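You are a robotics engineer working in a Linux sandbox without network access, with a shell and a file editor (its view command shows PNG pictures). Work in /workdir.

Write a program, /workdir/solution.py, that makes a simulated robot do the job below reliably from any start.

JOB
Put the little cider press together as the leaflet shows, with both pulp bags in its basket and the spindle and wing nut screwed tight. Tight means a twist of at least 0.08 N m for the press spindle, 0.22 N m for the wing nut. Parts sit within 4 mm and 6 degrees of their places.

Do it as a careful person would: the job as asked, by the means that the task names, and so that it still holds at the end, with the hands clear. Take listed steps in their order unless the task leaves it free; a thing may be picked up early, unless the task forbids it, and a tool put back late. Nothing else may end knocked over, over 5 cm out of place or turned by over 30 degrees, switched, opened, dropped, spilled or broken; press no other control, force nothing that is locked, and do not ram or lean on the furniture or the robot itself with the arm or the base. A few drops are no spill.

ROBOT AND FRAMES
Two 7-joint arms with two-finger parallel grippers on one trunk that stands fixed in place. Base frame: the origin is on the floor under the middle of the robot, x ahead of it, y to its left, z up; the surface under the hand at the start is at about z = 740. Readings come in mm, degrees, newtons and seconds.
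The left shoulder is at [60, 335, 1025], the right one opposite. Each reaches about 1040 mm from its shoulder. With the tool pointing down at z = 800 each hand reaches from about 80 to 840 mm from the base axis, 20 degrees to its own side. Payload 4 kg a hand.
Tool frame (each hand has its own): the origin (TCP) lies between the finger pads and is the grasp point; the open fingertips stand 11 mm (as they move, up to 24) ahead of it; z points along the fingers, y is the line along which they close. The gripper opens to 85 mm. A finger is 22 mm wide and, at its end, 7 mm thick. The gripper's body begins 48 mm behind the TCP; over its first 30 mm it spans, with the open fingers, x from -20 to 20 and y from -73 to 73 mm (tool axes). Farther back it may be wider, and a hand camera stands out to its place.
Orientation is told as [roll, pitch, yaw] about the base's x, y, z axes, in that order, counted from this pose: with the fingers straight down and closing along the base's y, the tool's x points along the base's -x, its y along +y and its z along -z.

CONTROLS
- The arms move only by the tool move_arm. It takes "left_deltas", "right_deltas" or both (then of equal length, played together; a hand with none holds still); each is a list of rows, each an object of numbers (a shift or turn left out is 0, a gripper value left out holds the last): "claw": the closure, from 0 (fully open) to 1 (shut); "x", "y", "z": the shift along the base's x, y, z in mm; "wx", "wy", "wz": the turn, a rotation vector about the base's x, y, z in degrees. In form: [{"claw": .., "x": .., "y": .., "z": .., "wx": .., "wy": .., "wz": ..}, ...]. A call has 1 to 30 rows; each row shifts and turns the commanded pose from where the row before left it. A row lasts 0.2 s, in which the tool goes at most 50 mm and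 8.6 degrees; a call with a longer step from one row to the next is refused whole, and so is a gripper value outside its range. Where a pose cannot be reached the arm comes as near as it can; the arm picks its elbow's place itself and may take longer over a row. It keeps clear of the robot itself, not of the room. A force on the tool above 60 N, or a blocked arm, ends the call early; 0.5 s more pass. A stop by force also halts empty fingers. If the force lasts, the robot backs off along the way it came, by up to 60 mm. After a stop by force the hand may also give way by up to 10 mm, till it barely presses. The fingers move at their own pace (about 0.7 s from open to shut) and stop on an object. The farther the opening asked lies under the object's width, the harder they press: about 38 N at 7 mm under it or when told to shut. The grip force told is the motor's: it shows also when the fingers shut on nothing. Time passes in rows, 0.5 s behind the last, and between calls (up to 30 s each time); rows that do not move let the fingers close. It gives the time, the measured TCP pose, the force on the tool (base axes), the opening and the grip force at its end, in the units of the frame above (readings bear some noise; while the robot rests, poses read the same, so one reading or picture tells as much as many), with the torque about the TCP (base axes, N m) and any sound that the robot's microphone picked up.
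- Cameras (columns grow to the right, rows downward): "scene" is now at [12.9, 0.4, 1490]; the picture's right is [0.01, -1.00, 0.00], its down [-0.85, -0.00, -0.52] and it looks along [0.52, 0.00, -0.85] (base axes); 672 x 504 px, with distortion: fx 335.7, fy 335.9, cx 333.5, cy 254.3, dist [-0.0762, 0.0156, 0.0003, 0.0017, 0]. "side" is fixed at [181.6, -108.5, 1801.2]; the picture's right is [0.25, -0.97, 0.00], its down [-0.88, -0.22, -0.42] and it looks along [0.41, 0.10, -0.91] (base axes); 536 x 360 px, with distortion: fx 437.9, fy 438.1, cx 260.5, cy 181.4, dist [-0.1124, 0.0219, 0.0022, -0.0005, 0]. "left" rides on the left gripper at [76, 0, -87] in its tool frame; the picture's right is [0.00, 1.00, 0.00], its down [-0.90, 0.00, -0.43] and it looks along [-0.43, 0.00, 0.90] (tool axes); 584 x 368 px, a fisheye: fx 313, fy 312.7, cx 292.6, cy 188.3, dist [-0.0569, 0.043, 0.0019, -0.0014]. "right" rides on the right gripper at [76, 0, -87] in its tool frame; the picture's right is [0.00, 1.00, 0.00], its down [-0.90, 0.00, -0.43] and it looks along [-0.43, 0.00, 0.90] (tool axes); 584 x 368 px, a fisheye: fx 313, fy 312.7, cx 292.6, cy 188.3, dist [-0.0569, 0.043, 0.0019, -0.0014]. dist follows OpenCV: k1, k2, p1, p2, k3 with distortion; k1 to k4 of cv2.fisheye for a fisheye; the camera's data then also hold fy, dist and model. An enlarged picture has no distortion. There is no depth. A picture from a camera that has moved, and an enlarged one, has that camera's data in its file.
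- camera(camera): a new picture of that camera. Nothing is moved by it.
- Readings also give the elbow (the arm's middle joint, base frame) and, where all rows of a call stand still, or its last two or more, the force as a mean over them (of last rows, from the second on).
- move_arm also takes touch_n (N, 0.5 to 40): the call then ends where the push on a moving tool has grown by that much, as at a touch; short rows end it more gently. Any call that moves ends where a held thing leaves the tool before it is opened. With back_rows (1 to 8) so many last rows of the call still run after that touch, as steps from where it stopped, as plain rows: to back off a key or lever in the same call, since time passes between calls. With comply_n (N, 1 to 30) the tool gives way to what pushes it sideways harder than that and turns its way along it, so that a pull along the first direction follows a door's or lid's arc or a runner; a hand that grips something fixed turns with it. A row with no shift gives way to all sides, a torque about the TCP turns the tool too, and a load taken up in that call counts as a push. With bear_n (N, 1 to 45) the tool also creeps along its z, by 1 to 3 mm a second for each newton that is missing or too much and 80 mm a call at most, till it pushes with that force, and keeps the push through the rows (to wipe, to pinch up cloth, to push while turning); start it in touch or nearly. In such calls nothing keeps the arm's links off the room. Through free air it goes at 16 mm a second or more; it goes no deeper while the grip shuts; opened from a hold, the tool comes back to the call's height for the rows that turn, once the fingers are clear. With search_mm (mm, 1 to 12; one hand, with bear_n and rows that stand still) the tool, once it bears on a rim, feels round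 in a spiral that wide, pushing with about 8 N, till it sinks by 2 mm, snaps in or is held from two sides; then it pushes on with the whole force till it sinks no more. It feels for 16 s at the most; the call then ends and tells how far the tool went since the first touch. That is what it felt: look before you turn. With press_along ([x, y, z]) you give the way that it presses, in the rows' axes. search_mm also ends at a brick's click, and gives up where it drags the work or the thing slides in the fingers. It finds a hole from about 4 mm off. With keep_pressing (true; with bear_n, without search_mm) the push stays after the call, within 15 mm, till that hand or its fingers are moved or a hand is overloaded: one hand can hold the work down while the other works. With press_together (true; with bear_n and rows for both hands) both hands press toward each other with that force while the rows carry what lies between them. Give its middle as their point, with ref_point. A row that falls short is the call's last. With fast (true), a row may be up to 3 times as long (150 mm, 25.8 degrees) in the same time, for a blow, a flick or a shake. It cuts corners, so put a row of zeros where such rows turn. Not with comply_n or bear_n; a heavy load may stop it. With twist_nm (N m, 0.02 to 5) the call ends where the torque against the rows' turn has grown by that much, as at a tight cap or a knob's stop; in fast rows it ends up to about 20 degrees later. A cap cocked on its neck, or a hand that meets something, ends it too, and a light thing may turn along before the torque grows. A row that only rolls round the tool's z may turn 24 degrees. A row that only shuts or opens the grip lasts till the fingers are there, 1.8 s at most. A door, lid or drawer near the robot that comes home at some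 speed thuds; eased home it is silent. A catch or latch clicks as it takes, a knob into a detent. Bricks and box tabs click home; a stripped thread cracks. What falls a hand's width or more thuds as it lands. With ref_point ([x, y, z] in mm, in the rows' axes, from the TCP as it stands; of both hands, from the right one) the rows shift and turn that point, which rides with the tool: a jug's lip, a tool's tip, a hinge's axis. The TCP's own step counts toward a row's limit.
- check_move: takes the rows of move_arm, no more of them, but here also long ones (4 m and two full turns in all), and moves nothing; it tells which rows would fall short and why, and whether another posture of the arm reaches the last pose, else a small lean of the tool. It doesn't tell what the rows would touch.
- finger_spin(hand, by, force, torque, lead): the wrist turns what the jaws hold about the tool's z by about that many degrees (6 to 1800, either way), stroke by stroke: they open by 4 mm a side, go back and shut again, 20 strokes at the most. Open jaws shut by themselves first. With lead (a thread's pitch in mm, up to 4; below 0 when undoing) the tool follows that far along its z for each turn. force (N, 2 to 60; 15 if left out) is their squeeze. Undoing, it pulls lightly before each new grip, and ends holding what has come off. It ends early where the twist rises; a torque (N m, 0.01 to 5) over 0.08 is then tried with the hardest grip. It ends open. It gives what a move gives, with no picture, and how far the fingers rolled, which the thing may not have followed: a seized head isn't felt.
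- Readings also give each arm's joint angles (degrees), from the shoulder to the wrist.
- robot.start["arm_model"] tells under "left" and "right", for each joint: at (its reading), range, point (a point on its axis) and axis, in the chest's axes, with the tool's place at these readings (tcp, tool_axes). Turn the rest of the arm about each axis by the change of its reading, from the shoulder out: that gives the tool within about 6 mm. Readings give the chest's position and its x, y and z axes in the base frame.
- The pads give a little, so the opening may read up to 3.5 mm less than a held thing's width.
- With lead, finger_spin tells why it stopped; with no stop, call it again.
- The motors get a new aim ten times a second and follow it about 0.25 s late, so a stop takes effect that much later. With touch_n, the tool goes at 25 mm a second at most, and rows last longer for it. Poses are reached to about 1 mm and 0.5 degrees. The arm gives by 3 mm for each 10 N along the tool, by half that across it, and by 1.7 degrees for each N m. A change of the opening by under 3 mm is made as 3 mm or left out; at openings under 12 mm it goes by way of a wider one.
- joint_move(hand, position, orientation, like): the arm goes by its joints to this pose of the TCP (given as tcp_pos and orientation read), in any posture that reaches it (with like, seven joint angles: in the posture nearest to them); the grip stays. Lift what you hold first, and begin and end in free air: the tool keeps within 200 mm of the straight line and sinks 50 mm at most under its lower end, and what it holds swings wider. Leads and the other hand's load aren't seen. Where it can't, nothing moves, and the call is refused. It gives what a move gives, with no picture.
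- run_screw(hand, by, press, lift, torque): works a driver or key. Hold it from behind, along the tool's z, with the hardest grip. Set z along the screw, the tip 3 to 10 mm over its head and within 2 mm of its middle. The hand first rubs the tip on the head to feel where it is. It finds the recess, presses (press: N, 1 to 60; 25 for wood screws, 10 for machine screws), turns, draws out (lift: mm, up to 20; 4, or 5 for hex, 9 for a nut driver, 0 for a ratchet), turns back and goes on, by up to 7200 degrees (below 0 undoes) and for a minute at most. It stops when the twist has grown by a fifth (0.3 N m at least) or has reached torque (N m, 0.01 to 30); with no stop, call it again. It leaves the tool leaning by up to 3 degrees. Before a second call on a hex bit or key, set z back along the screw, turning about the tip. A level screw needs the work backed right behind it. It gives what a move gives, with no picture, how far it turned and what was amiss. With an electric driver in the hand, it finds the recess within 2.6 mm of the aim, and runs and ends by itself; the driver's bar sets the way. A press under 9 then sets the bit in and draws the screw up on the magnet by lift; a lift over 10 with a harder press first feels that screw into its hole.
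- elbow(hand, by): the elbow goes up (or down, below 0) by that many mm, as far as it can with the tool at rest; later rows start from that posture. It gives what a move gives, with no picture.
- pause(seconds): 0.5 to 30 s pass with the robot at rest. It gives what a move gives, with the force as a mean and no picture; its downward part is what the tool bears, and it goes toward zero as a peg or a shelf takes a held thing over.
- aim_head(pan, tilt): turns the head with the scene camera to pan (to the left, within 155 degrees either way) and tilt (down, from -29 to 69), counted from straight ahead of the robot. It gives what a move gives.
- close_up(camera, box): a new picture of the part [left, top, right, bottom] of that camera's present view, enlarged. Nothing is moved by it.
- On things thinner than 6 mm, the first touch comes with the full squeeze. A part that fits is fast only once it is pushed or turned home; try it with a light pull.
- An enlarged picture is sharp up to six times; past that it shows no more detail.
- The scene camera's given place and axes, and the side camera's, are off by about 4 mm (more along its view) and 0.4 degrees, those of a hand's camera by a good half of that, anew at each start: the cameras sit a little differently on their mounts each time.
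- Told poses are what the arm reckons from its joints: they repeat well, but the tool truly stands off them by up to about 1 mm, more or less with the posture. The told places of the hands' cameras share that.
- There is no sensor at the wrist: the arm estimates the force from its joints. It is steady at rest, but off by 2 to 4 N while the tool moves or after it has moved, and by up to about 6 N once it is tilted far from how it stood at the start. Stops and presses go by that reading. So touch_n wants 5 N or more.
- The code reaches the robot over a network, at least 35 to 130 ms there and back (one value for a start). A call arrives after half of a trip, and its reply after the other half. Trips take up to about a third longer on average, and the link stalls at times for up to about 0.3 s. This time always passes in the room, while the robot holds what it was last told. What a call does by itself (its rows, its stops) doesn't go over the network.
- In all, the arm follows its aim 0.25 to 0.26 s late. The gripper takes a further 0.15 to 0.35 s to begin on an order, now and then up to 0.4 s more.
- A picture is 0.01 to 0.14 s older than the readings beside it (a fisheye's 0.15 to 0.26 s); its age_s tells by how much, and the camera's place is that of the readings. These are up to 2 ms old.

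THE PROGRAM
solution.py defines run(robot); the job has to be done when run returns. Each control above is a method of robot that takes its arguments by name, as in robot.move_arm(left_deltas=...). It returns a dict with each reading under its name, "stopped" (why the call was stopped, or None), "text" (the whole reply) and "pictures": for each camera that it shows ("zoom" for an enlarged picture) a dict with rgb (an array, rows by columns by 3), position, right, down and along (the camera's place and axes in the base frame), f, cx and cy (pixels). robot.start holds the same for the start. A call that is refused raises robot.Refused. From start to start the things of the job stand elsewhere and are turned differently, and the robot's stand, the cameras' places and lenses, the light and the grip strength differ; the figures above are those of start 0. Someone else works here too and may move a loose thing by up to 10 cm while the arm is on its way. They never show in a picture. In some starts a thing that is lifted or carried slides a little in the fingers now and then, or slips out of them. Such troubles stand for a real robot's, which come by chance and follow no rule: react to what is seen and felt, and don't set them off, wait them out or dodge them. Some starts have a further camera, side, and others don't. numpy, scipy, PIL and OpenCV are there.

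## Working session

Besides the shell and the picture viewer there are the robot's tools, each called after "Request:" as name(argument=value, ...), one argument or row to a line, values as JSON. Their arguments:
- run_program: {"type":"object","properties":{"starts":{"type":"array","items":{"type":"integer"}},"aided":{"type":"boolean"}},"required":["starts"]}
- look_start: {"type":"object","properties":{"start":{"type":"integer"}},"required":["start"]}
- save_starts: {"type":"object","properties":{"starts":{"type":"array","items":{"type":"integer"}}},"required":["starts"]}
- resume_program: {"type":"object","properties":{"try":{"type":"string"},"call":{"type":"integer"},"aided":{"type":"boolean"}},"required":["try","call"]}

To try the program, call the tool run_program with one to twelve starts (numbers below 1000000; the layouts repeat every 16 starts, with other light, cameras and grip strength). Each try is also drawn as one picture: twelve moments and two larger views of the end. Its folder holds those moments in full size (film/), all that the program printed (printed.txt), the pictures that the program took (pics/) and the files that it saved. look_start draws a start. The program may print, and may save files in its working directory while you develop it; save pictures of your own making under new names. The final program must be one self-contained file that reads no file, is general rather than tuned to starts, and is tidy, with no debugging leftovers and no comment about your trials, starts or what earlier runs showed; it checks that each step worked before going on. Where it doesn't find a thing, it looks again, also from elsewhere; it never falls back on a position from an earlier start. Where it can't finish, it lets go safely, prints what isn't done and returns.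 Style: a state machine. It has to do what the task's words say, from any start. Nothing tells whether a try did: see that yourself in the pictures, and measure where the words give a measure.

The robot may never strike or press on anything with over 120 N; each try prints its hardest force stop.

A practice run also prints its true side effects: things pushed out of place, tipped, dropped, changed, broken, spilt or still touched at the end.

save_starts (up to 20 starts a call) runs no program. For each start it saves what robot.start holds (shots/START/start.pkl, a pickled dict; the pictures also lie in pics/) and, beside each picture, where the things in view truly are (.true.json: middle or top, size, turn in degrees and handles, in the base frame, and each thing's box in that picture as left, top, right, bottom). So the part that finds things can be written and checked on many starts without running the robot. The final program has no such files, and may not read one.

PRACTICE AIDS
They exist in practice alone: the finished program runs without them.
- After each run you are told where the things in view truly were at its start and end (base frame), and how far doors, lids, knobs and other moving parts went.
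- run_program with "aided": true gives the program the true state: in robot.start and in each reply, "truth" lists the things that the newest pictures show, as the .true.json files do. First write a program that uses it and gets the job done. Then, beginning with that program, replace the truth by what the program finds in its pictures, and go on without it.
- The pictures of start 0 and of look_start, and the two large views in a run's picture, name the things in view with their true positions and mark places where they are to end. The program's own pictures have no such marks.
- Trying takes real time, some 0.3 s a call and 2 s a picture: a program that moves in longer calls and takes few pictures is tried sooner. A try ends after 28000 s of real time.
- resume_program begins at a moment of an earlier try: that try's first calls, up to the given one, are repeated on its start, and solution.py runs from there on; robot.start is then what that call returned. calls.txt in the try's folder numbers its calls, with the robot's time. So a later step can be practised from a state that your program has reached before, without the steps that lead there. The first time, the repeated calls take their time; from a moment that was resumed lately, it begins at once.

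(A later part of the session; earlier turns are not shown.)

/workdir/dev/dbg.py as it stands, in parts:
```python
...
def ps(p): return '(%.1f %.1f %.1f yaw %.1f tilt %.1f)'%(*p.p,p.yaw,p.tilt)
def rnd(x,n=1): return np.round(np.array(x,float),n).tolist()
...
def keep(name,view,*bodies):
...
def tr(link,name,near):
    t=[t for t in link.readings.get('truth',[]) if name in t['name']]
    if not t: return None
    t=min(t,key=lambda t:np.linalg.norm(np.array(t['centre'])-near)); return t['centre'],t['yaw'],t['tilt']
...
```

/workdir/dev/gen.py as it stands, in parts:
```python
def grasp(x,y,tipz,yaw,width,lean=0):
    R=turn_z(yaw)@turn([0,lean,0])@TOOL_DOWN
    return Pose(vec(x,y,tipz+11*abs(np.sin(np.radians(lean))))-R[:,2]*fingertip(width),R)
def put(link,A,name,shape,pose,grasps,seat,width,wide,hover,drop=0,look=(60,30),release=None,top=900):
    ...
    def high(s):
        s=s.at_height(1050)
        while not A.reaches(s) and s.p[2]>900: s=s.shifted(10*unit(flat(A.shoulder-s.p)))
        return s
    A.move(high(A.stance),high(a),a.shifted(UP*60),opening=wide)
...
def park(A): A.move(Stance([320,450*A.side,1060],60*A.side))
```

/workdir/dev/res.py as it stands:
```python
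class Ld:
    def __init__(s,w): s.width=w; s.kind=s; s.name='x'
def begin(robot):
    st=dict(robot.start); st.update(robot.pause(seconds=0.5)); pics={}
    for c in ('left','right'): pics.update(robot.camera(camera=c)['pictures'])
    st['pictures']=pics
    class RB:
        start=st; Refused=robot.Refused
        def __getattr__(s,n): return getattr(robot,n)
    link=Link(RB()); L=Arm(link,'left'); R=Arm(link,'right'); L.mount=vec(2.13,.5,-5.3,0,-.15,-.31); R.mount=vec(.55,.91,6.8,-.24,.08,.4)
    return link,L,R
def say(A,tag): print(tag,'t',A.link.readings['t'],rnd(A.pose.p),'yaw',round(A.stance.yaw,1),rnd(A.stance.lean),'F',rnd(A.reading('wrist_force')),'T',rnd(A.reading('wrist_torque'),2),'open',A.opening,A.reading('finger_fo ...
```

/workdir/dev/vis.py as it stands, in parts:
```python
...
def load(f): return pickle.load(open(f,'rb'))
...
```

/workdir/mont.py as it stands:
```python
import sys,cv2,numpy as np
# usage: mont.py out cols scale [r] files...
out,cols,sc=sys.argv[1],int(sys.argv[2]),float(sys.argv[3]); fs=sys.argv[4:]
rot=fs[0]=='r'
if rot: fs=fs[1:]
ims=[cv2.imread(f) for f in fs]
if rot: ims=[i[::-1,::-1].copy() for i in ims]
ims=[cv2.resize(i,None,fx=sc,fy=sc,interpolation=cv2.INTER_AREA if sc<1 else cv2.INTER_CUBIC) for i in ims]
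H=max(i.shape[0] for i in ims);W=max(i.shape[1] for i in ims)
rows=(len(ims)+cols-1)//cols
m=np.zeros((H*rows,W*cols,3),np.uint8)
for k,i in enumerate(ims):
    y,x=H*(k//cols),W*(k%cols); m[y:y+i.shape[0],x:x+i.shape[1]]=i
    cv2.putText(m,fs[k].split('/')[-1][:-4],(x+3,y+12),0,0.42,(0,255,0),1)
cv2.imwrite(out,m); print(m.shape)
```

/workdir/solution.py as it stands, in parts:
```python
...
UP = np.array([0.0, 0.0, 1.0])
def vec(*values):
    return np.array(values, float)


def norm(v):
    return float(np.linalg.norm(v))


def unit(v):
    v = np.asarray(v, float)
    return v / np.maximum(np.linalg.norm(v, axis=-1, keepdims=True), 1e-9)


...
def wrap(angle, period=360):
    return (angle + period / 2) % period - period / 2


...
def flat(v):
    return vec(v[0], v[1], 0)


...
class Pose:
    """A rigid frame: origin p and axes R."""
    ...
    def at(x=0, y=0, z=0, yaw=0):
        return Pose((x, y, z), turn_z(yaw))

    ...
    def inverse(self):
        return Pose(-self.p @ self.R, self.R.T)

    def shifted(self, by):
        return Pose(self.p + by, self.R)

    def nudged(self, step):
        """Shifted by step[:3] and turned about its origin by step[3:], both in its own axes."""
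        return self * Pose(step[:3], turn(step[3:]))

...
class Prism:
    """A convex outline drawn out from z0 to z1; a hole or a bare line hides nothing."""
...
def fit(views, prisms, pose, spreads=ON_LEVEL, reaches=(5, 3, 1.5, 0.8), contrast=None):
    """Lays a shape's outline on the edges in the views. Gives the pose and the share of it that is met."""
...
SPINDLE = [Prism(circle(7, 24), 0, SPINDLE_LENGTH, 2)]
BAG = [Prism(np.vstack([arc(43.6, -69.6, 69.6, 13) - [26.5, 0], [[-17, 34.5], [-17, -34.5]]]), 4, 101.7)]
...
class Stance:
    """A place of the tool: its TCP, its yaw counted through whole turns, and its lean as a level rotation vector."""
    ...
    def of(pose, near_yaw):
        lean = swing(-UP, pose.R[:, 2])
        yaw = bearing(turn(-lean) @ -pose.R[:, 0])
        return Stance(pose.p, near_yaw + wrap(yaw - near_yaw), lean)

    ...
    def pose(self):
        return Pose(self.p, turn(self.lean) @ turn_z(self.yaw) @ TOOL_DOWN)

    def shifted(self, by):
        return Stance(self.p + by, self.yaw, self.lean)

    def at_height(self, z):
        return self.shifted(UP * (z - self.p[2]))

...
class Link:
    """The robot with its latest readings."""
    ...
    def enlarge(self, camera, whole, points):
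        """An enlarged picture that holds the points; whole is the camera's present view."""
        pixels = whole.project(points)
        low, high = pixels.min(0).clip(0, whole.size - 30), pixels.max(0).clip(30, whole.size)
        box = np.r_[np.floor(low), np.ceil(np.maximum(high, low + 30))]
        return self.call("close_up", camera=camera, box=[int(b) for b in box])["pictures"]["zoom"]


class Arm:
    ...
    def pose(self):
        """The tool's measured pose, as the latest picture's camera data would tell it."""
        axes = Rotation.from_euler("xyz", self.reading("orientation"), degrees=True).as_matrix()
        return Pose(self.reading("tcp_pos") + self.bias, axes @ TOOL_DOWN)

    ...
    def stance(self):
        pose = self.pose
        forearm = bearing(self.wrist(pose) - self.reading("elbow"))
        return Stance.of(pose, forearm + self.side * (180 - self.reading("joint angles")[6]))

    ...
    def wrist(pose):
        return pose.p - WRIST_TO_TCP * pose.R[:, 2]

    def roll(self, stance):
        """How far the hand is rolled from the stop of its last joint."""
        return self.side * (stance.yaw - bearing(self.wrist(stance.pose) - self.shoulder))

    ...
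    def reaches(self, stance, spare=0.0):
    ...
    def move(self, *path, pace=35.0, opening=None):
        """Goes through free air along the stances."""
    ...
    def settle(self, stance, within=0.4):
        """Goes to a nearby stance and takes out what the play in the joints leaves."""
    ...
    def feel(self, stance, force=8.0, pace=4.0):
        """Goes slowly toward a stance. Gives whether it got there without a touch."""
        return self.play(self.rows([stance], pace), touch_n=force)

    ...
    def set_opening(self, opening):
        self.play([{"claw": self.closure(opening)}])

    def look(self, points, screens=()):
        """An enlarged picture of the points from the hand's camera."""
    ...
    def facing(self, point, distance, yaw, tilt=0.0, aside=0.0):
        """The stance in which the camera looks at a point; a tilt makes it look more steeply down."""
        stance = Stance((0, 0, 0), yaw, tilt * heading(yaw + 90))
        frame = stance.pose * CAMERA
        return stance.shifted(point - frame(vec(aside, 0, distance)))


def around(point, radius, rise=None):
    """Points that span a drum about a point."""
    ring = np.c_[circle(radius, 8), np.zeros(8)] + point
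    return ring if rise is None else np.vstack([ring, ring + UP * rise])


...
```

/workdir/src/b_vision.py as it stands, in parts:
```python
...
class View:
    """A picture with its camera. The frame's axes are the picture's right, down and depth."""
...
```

```bash
cd /workdir && tail -3 runs/013_start8/calls.txt; cat > dev/e10.py <<'EOF'
def run(robot):
    link,L,R=begin(robot)
    pan=Pose.at(589.1,104.3,740,-15.6); bag=pan*Pose.at(26,0,36)
    def where(tag):
        nonlocal bag
        L.move(L.stance.at_height(1000),L.facing(pan(vec(20,0,140)),215,75,15),opening=60)
        v=L.look(around(pan(vec(27,0,140)),55),[(SPINDLE,pan*Pose.at(z=25))]); t=tr(link,'bag',pan.p); 
        TOP=[Prism(BAG[0].outline,90,101.7,2,foot=False)]
        bag,q=fit([v],TOP,bag,(6,6,0,0,0,10),reaches=(7,4,2,1)); b=pan.inverse()*bag
        print(tag,t,rnd(pan.inverse()(t[0])),round(wrap(t[1]+15.6,180),1),'seen',ps(b),round(q,2)); keep(tag,v,(TOP,bag)); return b
    b=where('before')
    for k,x in enumerate((11,13,13)):
        y=29*np.sign(b.yaw)
        s=Stance(pan(vec(-12,y,126+24)),74.4); L.move(s.at_height(1000),s.shifted(UP*35),opening=0); L.feel(s)
        L.feel(Stance(pan(vec(x-7,y,150)),74.4),12,2); say(L,'pushed'); print(rnd(pan.inverse()(L.pose.p)),tr(link,'bag',pan.p))
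        v=L.look(around(pan(vec(27,0,140)),55)); keep('push%d'%k,v); t=tr(link,'bag',pan.p); print('   ',t,rnd(pan.inverse()(t[0])))
        L.feel(s.shifted(pan.R[:,0]*10),20,1); L.move(L.goal.shifted(UP*35),pace=15)
        b=where('after%d'%k)
EOF
cat src/[a-d]_*.py dev/dbg.py dev/res.py dev/gen.py dev/e10.py > solution.py
```

```text
308 627.1 s close_up
309 628.5 s move_arm
310 628.6 s close_up
```

Request:
resume_program(
  try="013_start8",
  call=309,
  aided=true,
)

```text
start 8: the program ran to its end; ended at 668 s after 29 calls; force stops 0; side effects: none; picture: runs/016_start8/film.png
truly, at the start (base frame, mm): cider press pan middle [585.0, 92.0, 767.0], turned -16.0 degrees; oak stave middle [465.0, 435.0, 805.0], turned -90.0 degrees; oak stave middle [465.0, 385.0, 805.0], turned -90.0 degrees; oak stave middle [465.0, 335.0, 805.0], turned -90.0 degrees; oak stave middle [465.0, 285.0, 805.0], turned -90.0 degrees; oak stave middle [520.0, 435.0, 805.0], turned -90.0 degrees; oak stave middle [520.0, 385.0, 805.0], turned -90.0 degrees; oak stave middle [520.0, 335.0, 805.0], turned -90.0 degrees; oak stave middle [520.0, 285.0, 805.0], turned -90.0 degrees; basket hoop middle [712.0, 432.0, 749.0], turned -67.0 degrees; pulp bag middle [547.0, -92.0, 792.0], turned 107.0 degrees; half round board middle [609.0, -274.0, 753.0], turned -80.0 degrees; pressing block middle [564.0, -185.0, 752.0], turned -55.0 degrees; pulp bag middle [463.0, -268.0, 792.0], turned -55.0 degrees; half round board middle [471.0, -170.0, 753.0], turned -90.0 degrees; pressing block middle [450.0, -392.0, 752.0], turned -169.0 degrees
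truly, at the end (base frame, mm): cider press pan middle [585.0, 92.0, 767.0], turned -16.0 degrees; oak stave middle [546.0, 137.0, 835.0], turned -128.0 degrees; oak stave middle [535.0, 97.0, 835.0], turned 97.0 degrees; oak stave middle [582.0, 158.0, 835.0], turned -173.0 degrees; oak stave middle [555.0, 62.0, 835.0], turned -38.0 degrees; oak stave middle [623.0, 148.0, 835.0], turned -38.0 degrees; oak stave middle [595.0, 50.0, 835.0], turned -173.0 degrees; oak stave middle [645.0, 110.0, 835.0], turned 97.0 degrees; oak stave middle [632.0, 70.0, 835.0], turned -128.0 degrees; basket hoop middle [591.0, 105.0, 888.0], turned -63.0 degrees; pulp bag middle [614.0, 101.0, 828.0], turned -12.0 degrees; half round board middle [609.0, -274.0, 753.0], turned -80.0 degrees; pressing block middle [564.0, -185.0, 752.0], turned -55.0 degrees; pulp bag middle [463.0, -268.0, 792.0], turned -55.0 degrees; half round board middle [471.0, -170.0, 753.0], turned -90.0 degrees; pressing block middle [450.0, -392.0, 752.0], turned -169.0 degrees
before ([613.0, 101.0, 828.0], -5.0, 0) [23.9, 3.2, 88.0] 10.6 seen (24.3 3.9 36.0 yaw 11.0 tilt 0.0) 0.97
pushed t 638.0 [600.6, 131.4, 890.3] yaw 74.2 [0.3, -0.1, 0.0] F [-3.8, 1.0, 3.6] T [0.19, -0.2, 0.07] open 0.0 33.3 None []
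[3.8, 29.2, 150.3] ([620.0, 100.0, 829.0], -9.0, 6)
    ([620.0, 100.0, 829.0], -9.0, 6) [30.9, 4.2, 89.0]
after0 ([615.0, 102.0, 828.0], -10.0, 0) [25.6, 4.7, 88.0] 5.6 seen (25.0 4.5 36.0 yaw 5.2 tilt 0.0) 1.0
pushed t 650.0 [601.6, 131.7, 890.9] yaw 74.4 [0.1, -0.1, 0.0] F [-3.3, 1.1, 3.1] T [0.14, -0.01, 0.09] open 0.0 32.5 None []
[4.7, 29.7, 150.9] ([620.0, 100.0, 829.0], -10.0, 7)
    ([620.0, 100.0, 829.0], -10.0, 7) [30.9, 4.2, 89.0]
after1 ([615.0, 101.0, 828.0], -11.0, 0) [25.8, 3.8, 88.0] 4.6 seen (25.0 3.9 36.0 yaw 4.6 tilt 0.0) 1.0
pushed t 662.5 [601.5, 131.6, 890.4] yaw 74.3 [-0.0, -0.1, 0.0] F [-4.3, 2.4, 3.9] T [-0.23, -0.24, 0.2] open 0.0 31.8 None []
[4.6, 29.6, 150.4] ([620.0, 100.0, 829.0], -10.0, 6)
    ([620.0, 100.0, 829.0], -10.0, 6) [30.9, 4.2, 89.0]
after2 ([614.0, 101.0, 828.0], -12.0, 0) [24.9, 3.5, 88.0] 3.6 seen (25.3 3.7 36.0 yaw 3.9 tilt 0.0) 0.98
```

```bash
cd /workdir && cat > dev/e10.py <<'EOF'
def run(robot):
    link,L,R=begin(robot)
    pan=Pose.at(589.1,104.3,740,-15.6)
    def where(tag):
        v=L.look(around(pan(vec(27,0,140)),50)); t=tr(link,'bag',pan.p); print(tag,t,rnd(pan.inverse()(t[0])),round(wrap(t[1]+15.6,180),1))
    c=pan*Pose.at(27,0,121)
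    s=Stance.of(c.nudged(STEP)*c.inverse()*L.pose,L.stance.yaw); L.settle(s); where('turned')
    L.set_opening(55); where('after')
EOF
mk(){ (cat src/[a-d]_*.py dev/dbg.py dev/res.py dev/gen.py dev/e10.py; echo "STEP=vec($1)") > solution.py; }; mk "0,0,0,-2.5,0,0"
```

```text
(no output)
```

Request:
resume_program(
  try="012_start8",
  call=304,
  aided=true,
)

```text
start 8: the program ran to its end; ended at 629 s after 7 calls; force stops 0; side effects: none; picture: runs/017_start8/film.png
truly, at the start (base frame, mm): cider press pan middle [585.0, 92.0, 767.0], turned -16.0 degrees; oak stave middle [465.0, 435.0, 805.0], turned -90.0 degrees; oak stave middle [465.0, 385.0, 805.0], turned -90.0 degrees; oak stave middle [465.0, 335.0, 805.0], turned -90.0 degrees; oak stave middle [465.0, 285.0, 805.0], turned -90.0 degrees; oak stave middle [520.0, 435.0, 805.0], turned -90.0 degrees; oak stave middle [520.0, 385.0, 805.0], turned -90.0 degrees; oak stave middle [520.0, 335.0, 805.0], turned -90.0 degrees; oak stave middle [520.0, 285.0, 805.0], turned -90.0 degrees; basket hoop middle [712.0, 432.0, 749.0], turned -67.0 degrees; pulp bag middle [547.0, -92.0, 792.0], turned 107.0 degrees; half round board middle [609.0, -274.0, 753.0], turned -80.0 degrees; pressing block middle [564.0, -185.0, 752.0], turned -55.0 degrees; pulp bag middle [463.0, -268.0, 792.0], turned -55.0 degrees; half round board middle [471.0, -170.0, 753.0], turned -90.0 degrees; pressing block middle [450.0, -392.0, 752.0], turned -169.0 degrees
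truly, at the end (base frame, mm): cider press pan middle [585.0, 92.0, 767.0], turned -16.0 degrees; oak stave middle [545.0, 138.0, 835.0], turned -128.0 degrees; oak stave middle [534.0, 97.0, 835.0], turned 97.0 degrees; oak stave middle [582.0, 158.0, 835.0], turned -173.0 degrees; oak stave middle [554.0, 61.0, 835.0], turned -38.0 degrees; oak stave middle [622.0, 147.0, 835.0], turned -38.0 degrees; oak stave middle [595.0, 49.0, 835.0], turned -173.0 degrees; oak stave middle [643.0, 110.0, 835.0], turned 97.0 degrees; oak stave middle [631.0, 70.0, 835.0], turned -128.0 degrees; basket hoop middle [588.0, 104.0, 887.0], turned -64.0 degrees; pulp bag middle [613.0, 101.0, 828.0], turned -5.0 degrees; half round board middle [609.0, -274.0, 753.0], turned -80.0 degrees; pressing block middle [564.0, -185.0, 752.0], turned -55.0 degrees; pulp bag middle [463.0, -268.0, 792.0], turned -55.0 degrees; half round board middle [471.0, -170.0, 753.0], turned -90.0 degrees; pressing block middle [450.0, -392.0, 752.0], turned -169.0 degrees
turned ([615.0, 98.0, 862.0], -15.0, 2) [26.6, 0.9, 122.0] 0.6
after ([613.0, 101.0, 828.0], -5.0, 0) [23.9, 3.2, 88.0] 10.6
```

```bash
cd /workdir && sed -i 's/^STEP=.*/STEP=vec(-1.5,-2,0,0,0,0)/' solution.py
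```

```text
(no output)
```

Request:
resume_program(
  try="012_start8",
  call=304,
  aided=true,
)

```text
start 8: the program ran to its end; ended at 632 s after 10 calls; force stops 0; side effects: none; picture: runs/018_start8/film.png
truly, at the start (base frame, mm): cider press pan middle [585.0, 92.0, 767.0], turned -16.0 degrees; oak stave middle [465.0, 435.0, 805.0], turned -90.0 degrees; oak stave middle [465.0, 385.0, 805.0], turned -90.0 degrees; oak stave middle [465.0, 335.0, 805.0], turned -90.0 degrees; oak stave middle [465.0, 285.0, 805.0], turned -90.0 degrees; oak stave middle [520.0, 435.0, 805.0], turned -90.0 degrees; oak stave middle [520.0, 385.0, 805.0], turned -90.0 degrees; oak stave middle [520.0, 335.0, 805.0], turned -90.0 degrees; oak stave middle [520.0, 285.0, 805.0], turned -90.0 degrees; basket hoop middle [712.0, 432.0, 749.0], turned -67.0 degrees; pulp bag middle [547.0, -92.0, 792.0], turned 107.0 degrees; half round board middle [609.0, -274.0, 753.0], turned -80.0 degrees; pressing block middle [564.0, -185.0, 752.0], turned -55.0 degrees; pulp bag middle [463.0, -268.0, 792.0], turned -55.0 degrees; half round board middle [471.0, -170.0, 753.0], turned -90.0 degrees; pressing block middle [450.0, -392.0, 752.0], turned -169.0 degrees
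truly, at the end (base frame, mm): cider press pan middle [585.0, 92.0, 767.0], turned -16.0 degrees; oak stave middle [545.0, 138.0, 835.0], turned -128.0 degrees; oak stave middle [534.0, 97.0, 835.0], turned 97.0 degrees; oak stave middle [582.0, 158.0, 835.0], turned -173.0 degrees; oak stave middle [554.0, 61.0, 835.0], turned -38.0 degrees; oak stave middle [622.0, 147.0, 835.0], turned -38.0 degrees; oak stave middle [595.0, 49.0, 835.0], turned -173.0 degrees; oak stave middle [643.0, 110.0, 835.0], turned 97.0 degrees; oak stave middle [631.0, 70.0, 835.0], turned -128.0 degrees; basket hoop middle [588.0, 104.0, 887.0], turned -64.0 degrees; pulp bag middle [614.0, 102.0, 828.0], turned -4.0 degrees; half round board middle [609.0, -274.0, 753.0], turned -80.0 degrees; pressing block middle [564.0, -185.0, 752.0], turned -55.0 degrees; pulp bag middle [463.0, -268.0, 792.0], turned -55.0 degrees; half round board middle [471.0, -170.0, 753.0], turned -90.0 degrees; pressing block middle [450.0, -392.0, 752.0], turned -169.0 degrees
turned ([614.0, 95.0, 862.0], -15.0, 0) [26.5, -2.3, 122.0] 0.6
after ([614.0, 102.0, 828.0], -4.0, 0) [24.6, 4.5, 88.0] 11.6
```

```bash
cd /workdir && cat > dev/e9.py <<'EOF'
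def run(robot):
    link,L,R=begin(robot)
    pan=Pose.at(589.1,104.3,740,-15.6)
    gs=[grasp(-1,y,104-14,yaw,34,lean) for lean in (0,8,-8,16,-16) for y in (-23,) for yaw in (90,-90)]
    put(link,L,'bagA',BAG,Pose.at(547,-92,740,107),gs,pan*Pose.at(26.8,0,36),34,55,126,32,(50,104),release=48)
    park(L)
    gs=[grasp(-1,y,104-10,yaw,34,lean) for lean in (0,8,-8,16,-16) for y in (0,) for yaw in (90,-90)]
    put(link,R,'bagB',BAG,Pose.at(463,-268,740,-55),gs,pan*Pose.at(-26.8,0,36,180),34,55,126,77,(50,104),release=48)
EOF
cat src/[a-d]_*.py dev/dbg.py dev/res.py dev/gen.py dev/e9.py > solution.py
```

```text
(no output)
```

Request:
resume_program(
  try="011_start8",
  call=284,
  aided=true,
)

```text
start 8: the simulator could not run this start; take another
```

```bash
cd /workdir && ls runs | tail -4 && ls runs/019* 2>/dev/null; tail -12 solution.py | cut -c1-200; python -c "import ast;ast.parse(open('solution.py').read());print('ok')"
```

```text
016_start8
017_start8
018_start8
019_start8
bagA0.png
bagA0.vw
bagA1.png
bagA1.vw
bagA2.png
bagA2.vw
bagA3.png
bagA3.vw
bagA4.png
bagA4.vw
bagB0.png
bagB0.vw
bagB1.png
bagB1.vw
pics
printed.txt
solution.py
    A.set_opening(release or width+8); say(A,'  open'); A.feel(A.stance.shifted(UP*15),15); A.move(A.goal.shifted(UP*45),pace=15)
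    v=A.look(around(seat.p,*look)); keep(name+'4',v,(shape,seat)); print('  seat',ps(seat),tr(link,name[:3],seat.p))
    A.move(high(A.goal))
def park(A): A.move(Stance([320,450*A.side,1060],60*A.side))
def run(robot):
    link,L,R=begin(robot)
    pan=Pose.at(589.1,104.3,740,-15.6)
    gs=[grasp(-1,y,104-14,yaw,34,lean) for lean in (0,8,-8,16,-16) for y in (-23,) for yaw in (90,-90)]
    put(link,L,'bagA',BAG,Pose.at(547,-92,740,107),gs,pan*Pose.at(26.8,0,36),34,55,126,32,(50,104),release=48)
    park(L)
    gs=[grasp(-1,y,104-10,yaw,34,lean) for lean in (0,8,-8,16,-16) for y in (0,) for yaw in (90,-90)]
    put(link,R,'bagB',BAG,Pose.at(463,-268,740,-55),gs,pan*Pose.at(-26.8,0,36,180),34,55,126,77,(50,104),release=48)
ok
```

Request:
resume_program(
  try="011_start8",
  call=284,
  aided=true,
)

```text
start 8: the simulator could not run this start; take another
```

```bash
cd /workdir && ls runs | tail -3; for r in runs/019_start8 runs/020_start8; do ls -l --time-style=full-iso $r | awk '{print $6,$7,$9}' | sort | tail -4; cut -c1-170 $r/printed.txt; done; grep -n "while" dev/gen.py src/*.py; ps aux --sort=-%cpu | head -4 | cut -c1-160
```

```text
018_start8
019_start8
020_start8
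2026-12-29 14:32:04.827134899 pics
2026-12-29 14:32:04.885430960 bagB1.png
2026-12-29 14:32:04.887867192 bagB1.vw
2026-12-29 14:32:04.887867192 printed.txt
bagA left yaws 197.0 74.4 [0.0, -0.0, 0.0] [0.0, -0.0, 0.0]
  found (549.8 -91.3 740.0 yaw 106.5 tilt 0.0) 0.94
  shut t 609.2 [571.6, -85.9, 852.5] yaw 196.3 [0.0, -0.1, 0.0] F [0.4, 0.1, 1.7] T [0.07, 0.08, 0.02] open 32.4 44.8 None []
  held (547.3 -92.3 759.7 yaw 105.3 tilt 1.4) 0.99 (550.5 -91.7 760.3 yaw 106.4 tilt 0.1) ([548.0, -92.0, 812.0], 107.0, 0)
  held (622.1 92.8 902.9 yaw -17.6 tilt 1.9) 0.43 (621.2 93.8 903.2 yaw -16.1 tilt 1.4) ([608.0, 71.0, 955.0], -15.0, 37)
  down t 621.3 [608.1, 75.7, 1012.2] yaw 76.8 [-1.3, 0.7, 0.0] F [-0.2, -0.5, -0.7] T [0.05, -0.1, 0.0] open 32.4 44.6 stopped in row 3 (left hand): the force on the tool
  at (614.7 97.1 898.1 yaw -15.6 tilt 0.3) ([607.0, 73.0, 949.0], -13.0, 37)
  open t 622.6 [608.5, 75.5, 1012.4] yaw 76.8 [-1.2, 0.6, 0.0] F [0.1, 0.0, 0.9] T [0.07, 0.16, -0.06] open 48.4 0.0 None []
  seat (614.9 97.1 776.0 yaw -15.6 tilt 0.0) ([619.0, 101.0, 921.0], -20.0, 65)
bagB right yaws -325.0 -105.60000000000002 [-4.6, 6.6, 0.0] [7.7, -2.2, 0.0]
  found (461.7 -267.6 740.0 yaw -56.0 tilt 0.0) 0.87
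  shut t 648.1 [463.9, -265.5, 858.3] yaw -325.8 [-4.5, 6.5, 0.0] F [-1.4, 1.9, 2.2] T [-0.37, -0.44, -0.09] open 35.2 45.3 None []
  held (461.8 -266.9 760.6 yaw -55.7 tilt 1.0) 0.95 (461.5 -267.5 760.0 yaw -56.1 tilt 0.2) ([462.0, -268.0, 812.0], -55.0, 0)
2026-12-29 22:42:31.341304017 pics
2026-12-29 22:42:31.394672121 bagB1.png
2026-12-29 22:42:31.400801100 bagB1.vw
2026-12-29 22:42:31.400801100 printed.txt
bagA left yaws 197.0 74.4 [0.0, -0.0, 0.0] [0.0, -0.0, 0.0]
  found (549.7 -91.3 740.0 yaw 106.5 tilt 0.0) 0.94
  shut t 610.5 [572.1, -85.7, 853.0] yaw 196.6 [0.0, -0.0, 0.0] F [1.6, -1.5, 3.2] T [0.15, 0.18, 0.13] open 32.4 45.2 None []
  held (546.6 -92.4 758.0 yaw 104.7 tilt 1.4) 0.99 (549.8 -92.1 759.8 yaw 106.4 tilt 0.2) ([547.0, -93.0, 812.0], 107.0, 0)
  held (619.9 95.9 902.6 yaw -17.3 tilt 2.1) 0.4 (618.3 97.5 901.7 yaw -15.9 tilt 0.7) ([609.0, 78.0, 953.0], -13.0, 30)
  down t 622.4 [609.5, 78.9, 1017.7] yaw 77.6 [-2.2, 1.1, 0.0] F [1.7, 0.0, -1.2] T [0.05, 0.15, 0.08] open 32.4 44.9 stopped in row 3 (left hand): the force on the tool 
  at (616.2 98.1 902.8 yaw -15.6 tilt 0.5) ([610.0, 80.0, 953.0], -12.0, 31)
  open t 623.6 [610.0, 78.4, 1018.5] yaw 77.6 [-2.2, 1.0, 0.0] F [0.3, 0.0, -0.4] T [0.12, 0.01, 0.04] open 48.4 0.1 None []
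  seat (614.9 97.1 776.0 yaw -15.6 tilt 0.0) ([616.0, 103.0, 913.0], -27.0, 45)
bagB right yaws -325.0 -105.60000000000002 [-4.6, 6.6, 0.0] [7.7, -2.2, 0.0]
  found (461.6 -267.8 740.0 yaw -56.0 tilt 0.0) 0.89
  shut t 649.2 [463.9, -265.1, 858.1] yaw -326.5 [-4.1, 6.6, 0.0] F [-2.1, 1.4, 1.4] T [-0.32, -0.49, -0.06] open 35.2 44.0 None []
  held (461.0 -267.2 760.2 yaw -55.6 tilt 0.8) 0.94 (460.8 -268.0 759.6 yaw -56.0 tilt 0.1) ([462.0, -268.0, 812.0], -55.0, 1)
dev/gen.py:12:        while not A.reaches(s) and s.p[2]>900: s=s.shifted(10*unit(flat(A.shoulder-s.p)))
USER       PID %CPU %MEM    VSZ   RSS TTY      STAT START   TIME COMMAND
root         1  0.1  0.3  64804 12824 ?        S<Ll Dec29   1:49 /process_api --firecracker-init --addr 0.0.0.0:2024 --max-ws-buffer-size 32768 --block-local-co
root        41  0.0  0.0      0     0 ?        S    Dec29   0:04 [kcompactd0]
```

```bash
cd /workdir && cat > /tmp/t.py <<'EOF'
exec(open('/workdir/dev/vis.py').read())
A=Arm.__new__(Arm); A.side=-1; A.shoulder=vec(60,-335,1025)
s=Stance([463.9,-265.5,1050],-325.8,[-4.5,6.5,0]); n=0
for n in range(3000):
    if A.reaches(s): break
    s=s.shifted(10*unit(flat(A.shoulder-s.p)))
print('steps',n,'reaches',A.reaches(s),'roll',A.roll(Stance([463.9,-265.5,1050],-325.8,[-4.5,6.5,0])))
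EOF
timeout 60 python /tmp/t.py
python - <<'EOF'
s=open('/workdir/dev/gen.py').read()
s=s.replace("""        s=s.at_height(1050)
        while not A.reaches(s) and s.p[2]>900: s=s.shifted(10*unit(flat(A.shoulder-s.p)))
        return s""","""        s=s.at_height(1075)
        for _ in range(12):
            if norm(A.wrist(s.pose)-A.shoulder)<724: break
            s=s.shifted(10*unit(flat(A.shoulder-s.p)))
        return s""")
open('/workdir/dev/gen.py','w').write(s)
EOF
cat >> dev/dbg.py <<'EOF'
def watchdog(cpu_seconds=60):
    """Ends a practice run whose program computes that long without calling the robot."""
    import threading,time,os,sys,traceback
    main=threading.get_ident(); state={'t':time.process_time()}
    def loop():
        while True:
            time.sleep(5)
            if time.process_time()-state['t']>cpu_seconds:
                print('WATCHDOG',''.join(traceback.format_stack(sys._current_frames()[main])),flush=True)
                import ctypes; ctypes.pythonapi.PyThreadState_SetAsyncExc(ctypes.c_ulong(main),ctypes.py_object(SystemExit)); time.sleep(10); os._exit(3)
    threading.Thread(target=loop,daemon=True).start()
    inner=Link.call
    def call(self,name,**a):
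        state['t']=time.process_time()
        return inner(self,name,**a)
    Link.call=call
EOF
sed -i 's/^def begin(robot):/def begin(robot):\n    watchdog()/' dev/res.py
(cat src/[a-d]_*.py dev/dbg.py; echo "watchdog(3)
for i in itertools.count(): pass") > /tmp/w.py; timeout 40 python /tmp/w.py | head -3; echo rc $?
cat src/[a-d]_*.py dev/dbg.py dev/res.py dev/gen.py dev/e9.py > solution.py; grep -n "while" solution.py
```

```text
steps 0 reaches True roll 337.85492823499436
WATCHDOG   File "/tmp/w.py", line 639, in <module>
    for i in itertools.count(): pass

rc 0
627:        while True:
```

Request:
resume_program(
  try="011_start8",
  call=284,
  aided=true,
)

```text
start 8: the program ran to its end; ended at 675 s after 52 calls; force stops 0; side effects: none; picture: runs/021_start8/film.png
truly, at the start (base frame, mm): cider press pan middle [585.0, 92.0, 767.0], turned -16.0 degrees; oak stave middle [465.0, 435.0, 805.0], turned -90.0 degrees; oak stave middle [465.0, 385.0, 805.0], turned -90.0 degrees; oak stave middle [465.0, 335.0, 805.0], turned -90.0 degrees; oak stave middle [465.0, 285.0, 805.0], turned -90.0 degrees; oak stave middle [520.0, 435.0, 805.0], turned -90.0 degrees; oak stave middle [520.0, 385.0, 805.0], turned -90.0 degrees; oak stave middle [520.0, 335.0, 805.0], turned -90.0 degrees; oak stave middle [520.0, 285.0, 805.0], turned -90.0 degrees; basket hoop middle [712.0, 432.0, 749.0], turned -67.0 degrees; pulp bag middle [547.0, -92.0, 792.0], turned 107.0 degrees; half round board middle [609.0, -274.0, 753.0], turned -80.0 degrees; pressing block middle [564.0, -185.0, 752.0], turned -55.0 degrees; pulp bag middle [463.0, -268.0, 792.0], turned -55.0 degrees; half round board middle [471.0, -170.0, 753.0],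 turned -90.0 degrees; pressing block middle [450.0, -392.0, 752.0], turned -169.0 degrees
truly, at the end (base frame, mm): cider press pan middle [585.0, 92.0, 767.0], turned -16.0 degrees; oak stave middle [545.0, 138.0, 835.0], turned -128.0 degrees; oak stave middle [534.0, 97.0, 835.0], turned 97.0 degrees; oak stave middle [582.0, 158.0, 835.0], turned -173.0 degrees; oak stave middle [554.0, 61.0, 835.0], turned -38.0 degrees; oak stave middle [622.0, 147.0, 835.0], turned -38.0 degrees; oak stave middle [595.0, 49.0, 835.0], turned -173.0 degrees; oak stave middle [643.0, 110.0, 835.0], turned 97.0 degrees; oak stave middle [631.0, 70.0, 835.0], turned -128.0 degrees; basket hoop middle [588.0, 104.0, 887.0], turned -64.0 degrees; pulp bag middle [613.0, 96.0, 828.0], turned -17.0 degrees; half round board middle [609.0, -274.0, 753.0], turned -80.0 degrees; pressing block middle [564.0, -185.0, 752.0], turned -55.0 degrees; pulp bag middle [564.0, 109.0, 828.0], turned 172.0 degrees; half round board middle [471.0, -170.0, 753.0], turned -90.0 degrees; pressing block middle [450.0, -392.0, 752.0], turned -169.0 degrees
bagA left yaws 197.0 74.4 [0.0, -0.0, 0.0] [0.0, -0.0, 0.0]
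  found (549.5 -91.5 740.0 yaw 106.4 tilt 0.0) 0.95
  shut t 610.6 [572.8, -86.0, 852.5] yaw 196.3 [0.0, 0.3, -0.0] F [1.2, -0.4, 1.7] T [0.15, -0.06, 0.12] open 32.4 44.4 None []
  held (546.9 -91.6 759.8 yaw 105.2 tilt 1.4) 1.0 (549.6 -91.4 760.6 yaw 106.4 tilt 0.1) ([547.0, -92.0, 813.0], 106.0, 0)
  held (616.1 96.8 900.2 yaw -16.1 tilt 1.1) 1.0 (616.3 97.2 900.9 yaw -15.6 tilt 0.2) ([615.0, 97.0, 953.0], -14.0, 1)
  down t 624.9 [608.6, 76.0, 923.0] yaw 76.0 [-1.8, 0.6, 0.0] F [0.2, 0.6, -0.8] T [-0.15, 0.03, 0.03] open 32.4 44.6 None []
  at (615.2 96.7 808.0 yaw -15.5 tilt 0.2) ([615.0, 98.0, 861.0], -14.0, 2)
  open t 626.2 [608.5, 76.1, 923.4] yaw 76.0 [-1.8, 0.6, 0.0] F [0.4, -0.5, 1.2] T [0.11, 0.1, 0.12] open 47.5 0.0 None []
  seat (614.9 97.1 776.0 yaw -15.6 tilt 0.0) ([613.0, 96.0, 828.0], -17.0, 0)
bagB right yaws -325.0 -105.60000000000002 [-4.6, 6.6, 0.0] [7.7, -2.2, 0.0]
  found (461.7 -267.8 740.0 yaw -56.3 tilt 0.0) 0.87
  shut t 652.1 [464.1, -264.7, 858.8] yaw -325.9 [-4.4, 6.7, 0.0] F [0.0, 0.4, 2.9] T [-0.05, -0.23, -0.16] open 34.8 45.4 None []
  held (461.3 -267.4 760.7 yaw -55.6 tilt 0.6) 0.95 (461.5 -268.1 760.0 yaw -56.3 tilt 0.1) ([462.0, -268.0, 812.0], -55.0, 1)
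  held (564.5 112.9 899.7 yaw 164.1 tilt 0.3) 0.94 (564.7 112.0 899.8 yaw 164.4 tilt 0.2) ([564.0, 109.0, 951.0], 165.0, 1)
  down t 669.4 [563.2, 106.6, 970.0] yaw -105.7 [7.5, -2.2, 0.0] F [-0.4, 0.2, -1.2] T [-0.21, -0.04, -0.19] open 34.8 44.9 None []
  at (563.5 110.6 851.9 yaw 164.3 tilt 0.4) ([563.0, 107.0, 903.0], 165.0, 1)
  open t 670.6 [563.3, 106.9, 971.1] yaw -105.7 [7.5, -2.2, 0.0] F [-1.5, 0.8, 1.4] T [-0.3, -0.28, -0.29] open 48.0 0.1 None []
  seat (563.3 111.5 776.0 yaw 164.4 tilt 0.0) ([564.0, 109.0, 828.0], 172.0, 0)
```

```bash
cd /workdir && cat dev/e4.py | head -30; cat dev/t2.py; python - <<'EOF'
import json,glob
for s in range(16):
    t=json.load(open(f'/workdir/shots/{s}/pics/000_scene.true.json'))['things']
    print(s,[(x['name'][:5],x['foot_top_z'][0]) for x in t if 'pan' in x['name']],len(t),end='; ')
EOF
python mont.py /tmp/m.png 3 0.7 runs/006_start4/tile{0,1,2}.png runs/006_start13/tile{0,1,2}.png; ls runs/006_start4 | tr '\n' ' '
```

```text
def hd(a): return rz(a)[:,0]
def tr(b,name,near):
    t=[t for t in b.r.get('truth',[]) if name in t['name']]
    if not t: return None
    t=min(t,key=lambda t:np.linalg.norm(np.array(t['centre'])-near)); return t['centre'],t['yaw'],t['tilt']
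def run(robot):
    b=B(robot); L=Arm(b,'left'); R=Arm(b,'right')
    R.go([350,-470,1080],-60)
    pan=np.array([589.1,104.2,0]); pyaw=-15.7
    L.go([470,330,1010],90,claw=.72)
    L.go([pan[0]-20,pan[1],1010]); L.go([pan[0]-20,pan[1],812],claw=1); L.go(L.p+[0,0,-30],touch_n=6,step=3); print('floor',L.g('tcp_pos')); L.go([pan[0]-20,pan[1],1010],claw=.72)
    offs=[(0,0),(0,0),(1,0),(0,1),(-2,0),(0,-2),(2,2),(0,0)]
    for k,(sx,sy) in enumerate([(x,y) for x in (520,465) for y in (285,335,385,435)]):
        L.go([sx,sy,1010],90,claw=.72); L.go([sx,sy,880]); 
        if k==0: b.zoom('left',[sx,sy,850],30,'pre')
        L.go([sx,sy,858]); L.claw(1); print(k,'grip',L.g('opening'),L.g('finger_force'),L.g('wrist_force'),L.err())
        L.go([sx,sy,1020]); 
        a=pyaw+22.5+45*k; yaw=(a+90-20)%180+20
        s=pan+55.3*hd(a)+offs[k][0]*hd(a)+offs[k][1]*hd(a+90)
        L.go(s+[0,0,1020 if k>1 else 1000],yaw); L.go(s+[0,0,912]); e=L.err(); 
        b.zoom('left',s+[0,0,795],20,'own%d'%k)
        if k<2: b.zoom('scene',s+[0,0,850],70,'sc%d'%k)
        print('  over',e,tr(b,'stave',s+[0,0,850]),np.round(s,1),L.g('wrist_force'))
        r=L.go(s+[0,0,884],touch_n=8,step=3); print('  touch',L.g('tcp_pos'),L.g('wrist_force'),L.g('wrist_torque'))
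        if L.g('tcp_pos')[2]>893:
            t0=b.r['t']; r=b.upd(robot.move_arm(left_deltas=[{'x':0}]*3,bear_n=10,search_mm=4)); print('  search',round(r['t']-t0,1),r['stopped'],L.g('tcp_pos'),L.g('wrist_force'),[l for l in r['text'].split('\n') if not l.startswith(('left','right','chest','head','t:'))]); L.sync()
        L.claw(.72); L.go(L.p+[0,0,60]); b.shot('left','after%d'%k); print('  after',tr(b,'stave',s+[0,0,840]))
        L.go(np.r_[L.p[:2],1010])
    L.aim(pan+[0,0,894],230,100,20); b.zoom('left',pan+[0,0,894],50,'ring')
exec(open('/workdir/dev/vis.py').read())
src=open('/workdir/dev/t1.py').read(); exec(src[src.index('def sockets'):src.index("d='/workdir")])
RED=vec(1,0,0.5); S=sockets(45.5,48.75,59.3,62.6,17.2,19.7)
for d,P0 in (('006_start8',Pose.at(588,103,740,-16)),('006_start4',Pose.at(518,112,740,-175)),('006_start13',Pose.at(580,43,740,-89))):
  for h in 'LR':
    pics=[load(f'/workdir/runs/{d}/cal{h}{i}.pkl') for i in range(8)]; E=[]; zz=[]
    for p in pics:
        v=View(p); best=None
        for dz in (0,8,-8):
            pose,q=fit([v],S,P0.shifted(dz*unit(v.eye-P0.p)),reaches=(5,4,3,1.5,.8),contrast=RED,spreads=(20,20,10,0,0,10))
            if best is None or q>best[1]: best=pose,q
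            if q>.85: break
        pose,q=best; zz.append('%.1f@%d(%.2f)'%(pose.p[2]-740,norm(v.eye-P0(vec(0,0,54))),q))
        if q>.7: E.append(Edges(v,S,pose,.8,RED))
    f0=[e.view.focal.copy() for e in E]
    for fs in (0,10):
        class SP(Pose):
            def __call__(s,X): return Pose.__call__(s,(X-vec(0,0,54))*s.k+vec(0,0,54))
        def sp_(P,k): q=SP(P.p,P.R); q.k=1+k/100; return q
        def mis(s):
            for e,f in zip(E,f0): e.view.focal=f*(1+s[12]/100)
            return np.concatenate([e.misses(sp_(P0.nudged(s[6:12]),s[13]),e.view.told.nudged(s[:6]))*e.weights for e in E])
        sp=[5,5,15,1,1,1,20,20,10,0,0,10,fs,10]
        s=solve(mis,sp,3); s=s+solve(lambda t:mis(s+t),sp,.3)
        print('  ',np.round(s[:6],2),np.round(s[12:],2),ps(P0.nudged(s[6:12])),round(np.median(np.abs(mis(s))),3))
        if not fs: print('      ',*[np.round(solve(lambda t:e.misses(sp_(P0.nudged(s[6:12]).nudged(t),s[13]),e.view.told.nudged(s[:6])),ON_LEVEL,.3)[[0,1,5]],1) for e in E])
0 [('cider', 740.0)] 16; 1 [('cider', 740.0)] 16; 2 [('cider', 740.0)] 16; 3 [('cider', 740.0)] 16; 4 [('cider', 740.0)] 16; 5 [('cider', 740.0)] 16; 6 [('cider', 740.0)] 16; 7 [('cider', 740.0)] 16; 8 [('cider', 740.0)] 16; 9 [('cider', 740.0)] 16; 10 [('cider', 740.0)] 16; 11 [('cider', 740.0)] 16; 12 [('cider', 740.0)] 16; 13 [('cider', 740.0)] 16; 14 [('cider', 740.0)] 16; 15 [('cider', 740.0)] 16; (708, 1410, 3)
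calL0.pkl calL0.png calL1.pkl calL1.png calL2.pkl calL2.png calL3.pkl calL3.png calL4.pkl calL4.png calL5.pkl calL5.png calL6.pkl calL6.png calL7.pkl calL7.png calR0.pkl calR0.png calR1.pkl calR1.png calR2.pkl calR2.png calR3.pkl calR3.png calR4.pkl calR4.png calR5.pkl calR5.png calR6.pkl calR6.png calR7.pkl calR7.png calls.txt film film.png pics printed.txt scene.pkl scene.png solution.py span.pkl span.png tile0.pkl tile0.png tile1.pkl tile1.png tile2.pkl tile2.png 
```

View /tmp/m.png

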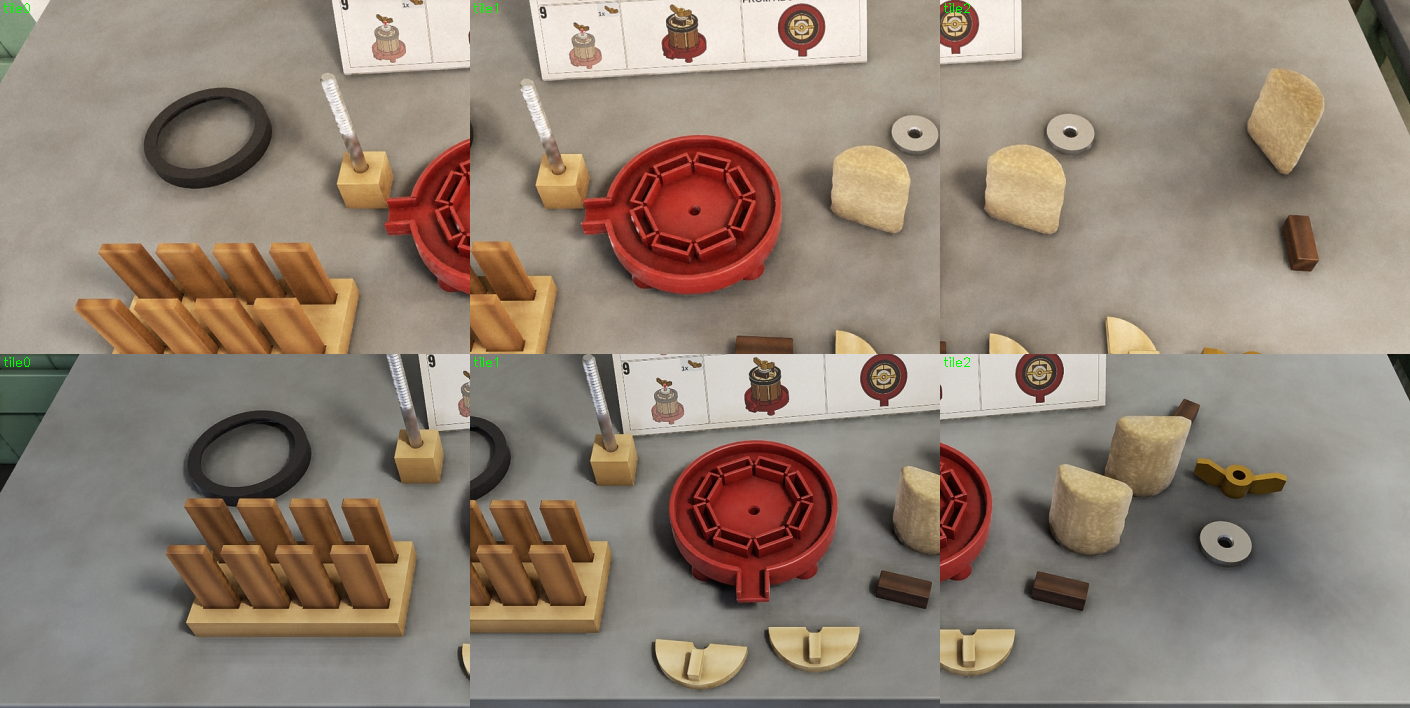

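```bash
cd /workdir && cat >> src/b_vision.py <<'EOF'


def mosaic(tiles):
    """One picture from enlarged pictures that a resting camera took."""
    f = min(tile["f"] for tile in tiles)
    scaled = [cv2.resize(np.asarray(t["rgb"]), None, fx=f / t["f"], fy=f / t["f"], interpolation=cv2.INTER_AREA)
              for t in tiles]
    corners = np.array([np.round(0.5 - (vec(t["cx"], t["cy"]) + 0.5) * f / t["f"]) for t in tiles], int)
    low = corners.min(0)
    width, height = (corners + [image.shape[1::-1] for image in scaled]).max(0) - low
    rgb = np.zeros((height, width, 3), np.uint8)
    for (x, y), image in zip(corners - low, scaled):
        rgb[y:y + image.shape[0], x:x + image.shape[1]] = image
    return dict(tiles[0], rgb=rgb, f=f, fy=f, cx=-low[0], cy=-low[1])
EOF
cat > dev/e11.py <<'EOF'
def run(robot):
    watchdog()
    link=Link(robot); L=Arm(link,'left'); R=Arm(link,'right')
    for A in (L,R): A.move(Stance([320,450*A.side,1060],60*A.side))
    link.call('aim_head',pan=0,tilt=52)
    whole=View(link.call('camera',camera='scene')['pictures']['scene'])
    tiles=[link.enlarge('scene',whole,[(x,y+dy,z) for x,z in ((370,740),(920,820)) for dy in (-200,200)]) for y in (400,0,-400)]
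    m=mosaic(tiles); _pk.dump(m,open('mosaic.pkl','wb')); cv2.imwrite('mosaic.png',m['rgb'][:,:,::-1])
EOF
cat src/[a-d]_*.py dev/dbg.py dev/e11.py > solution.py
```

```text
(no output)
```

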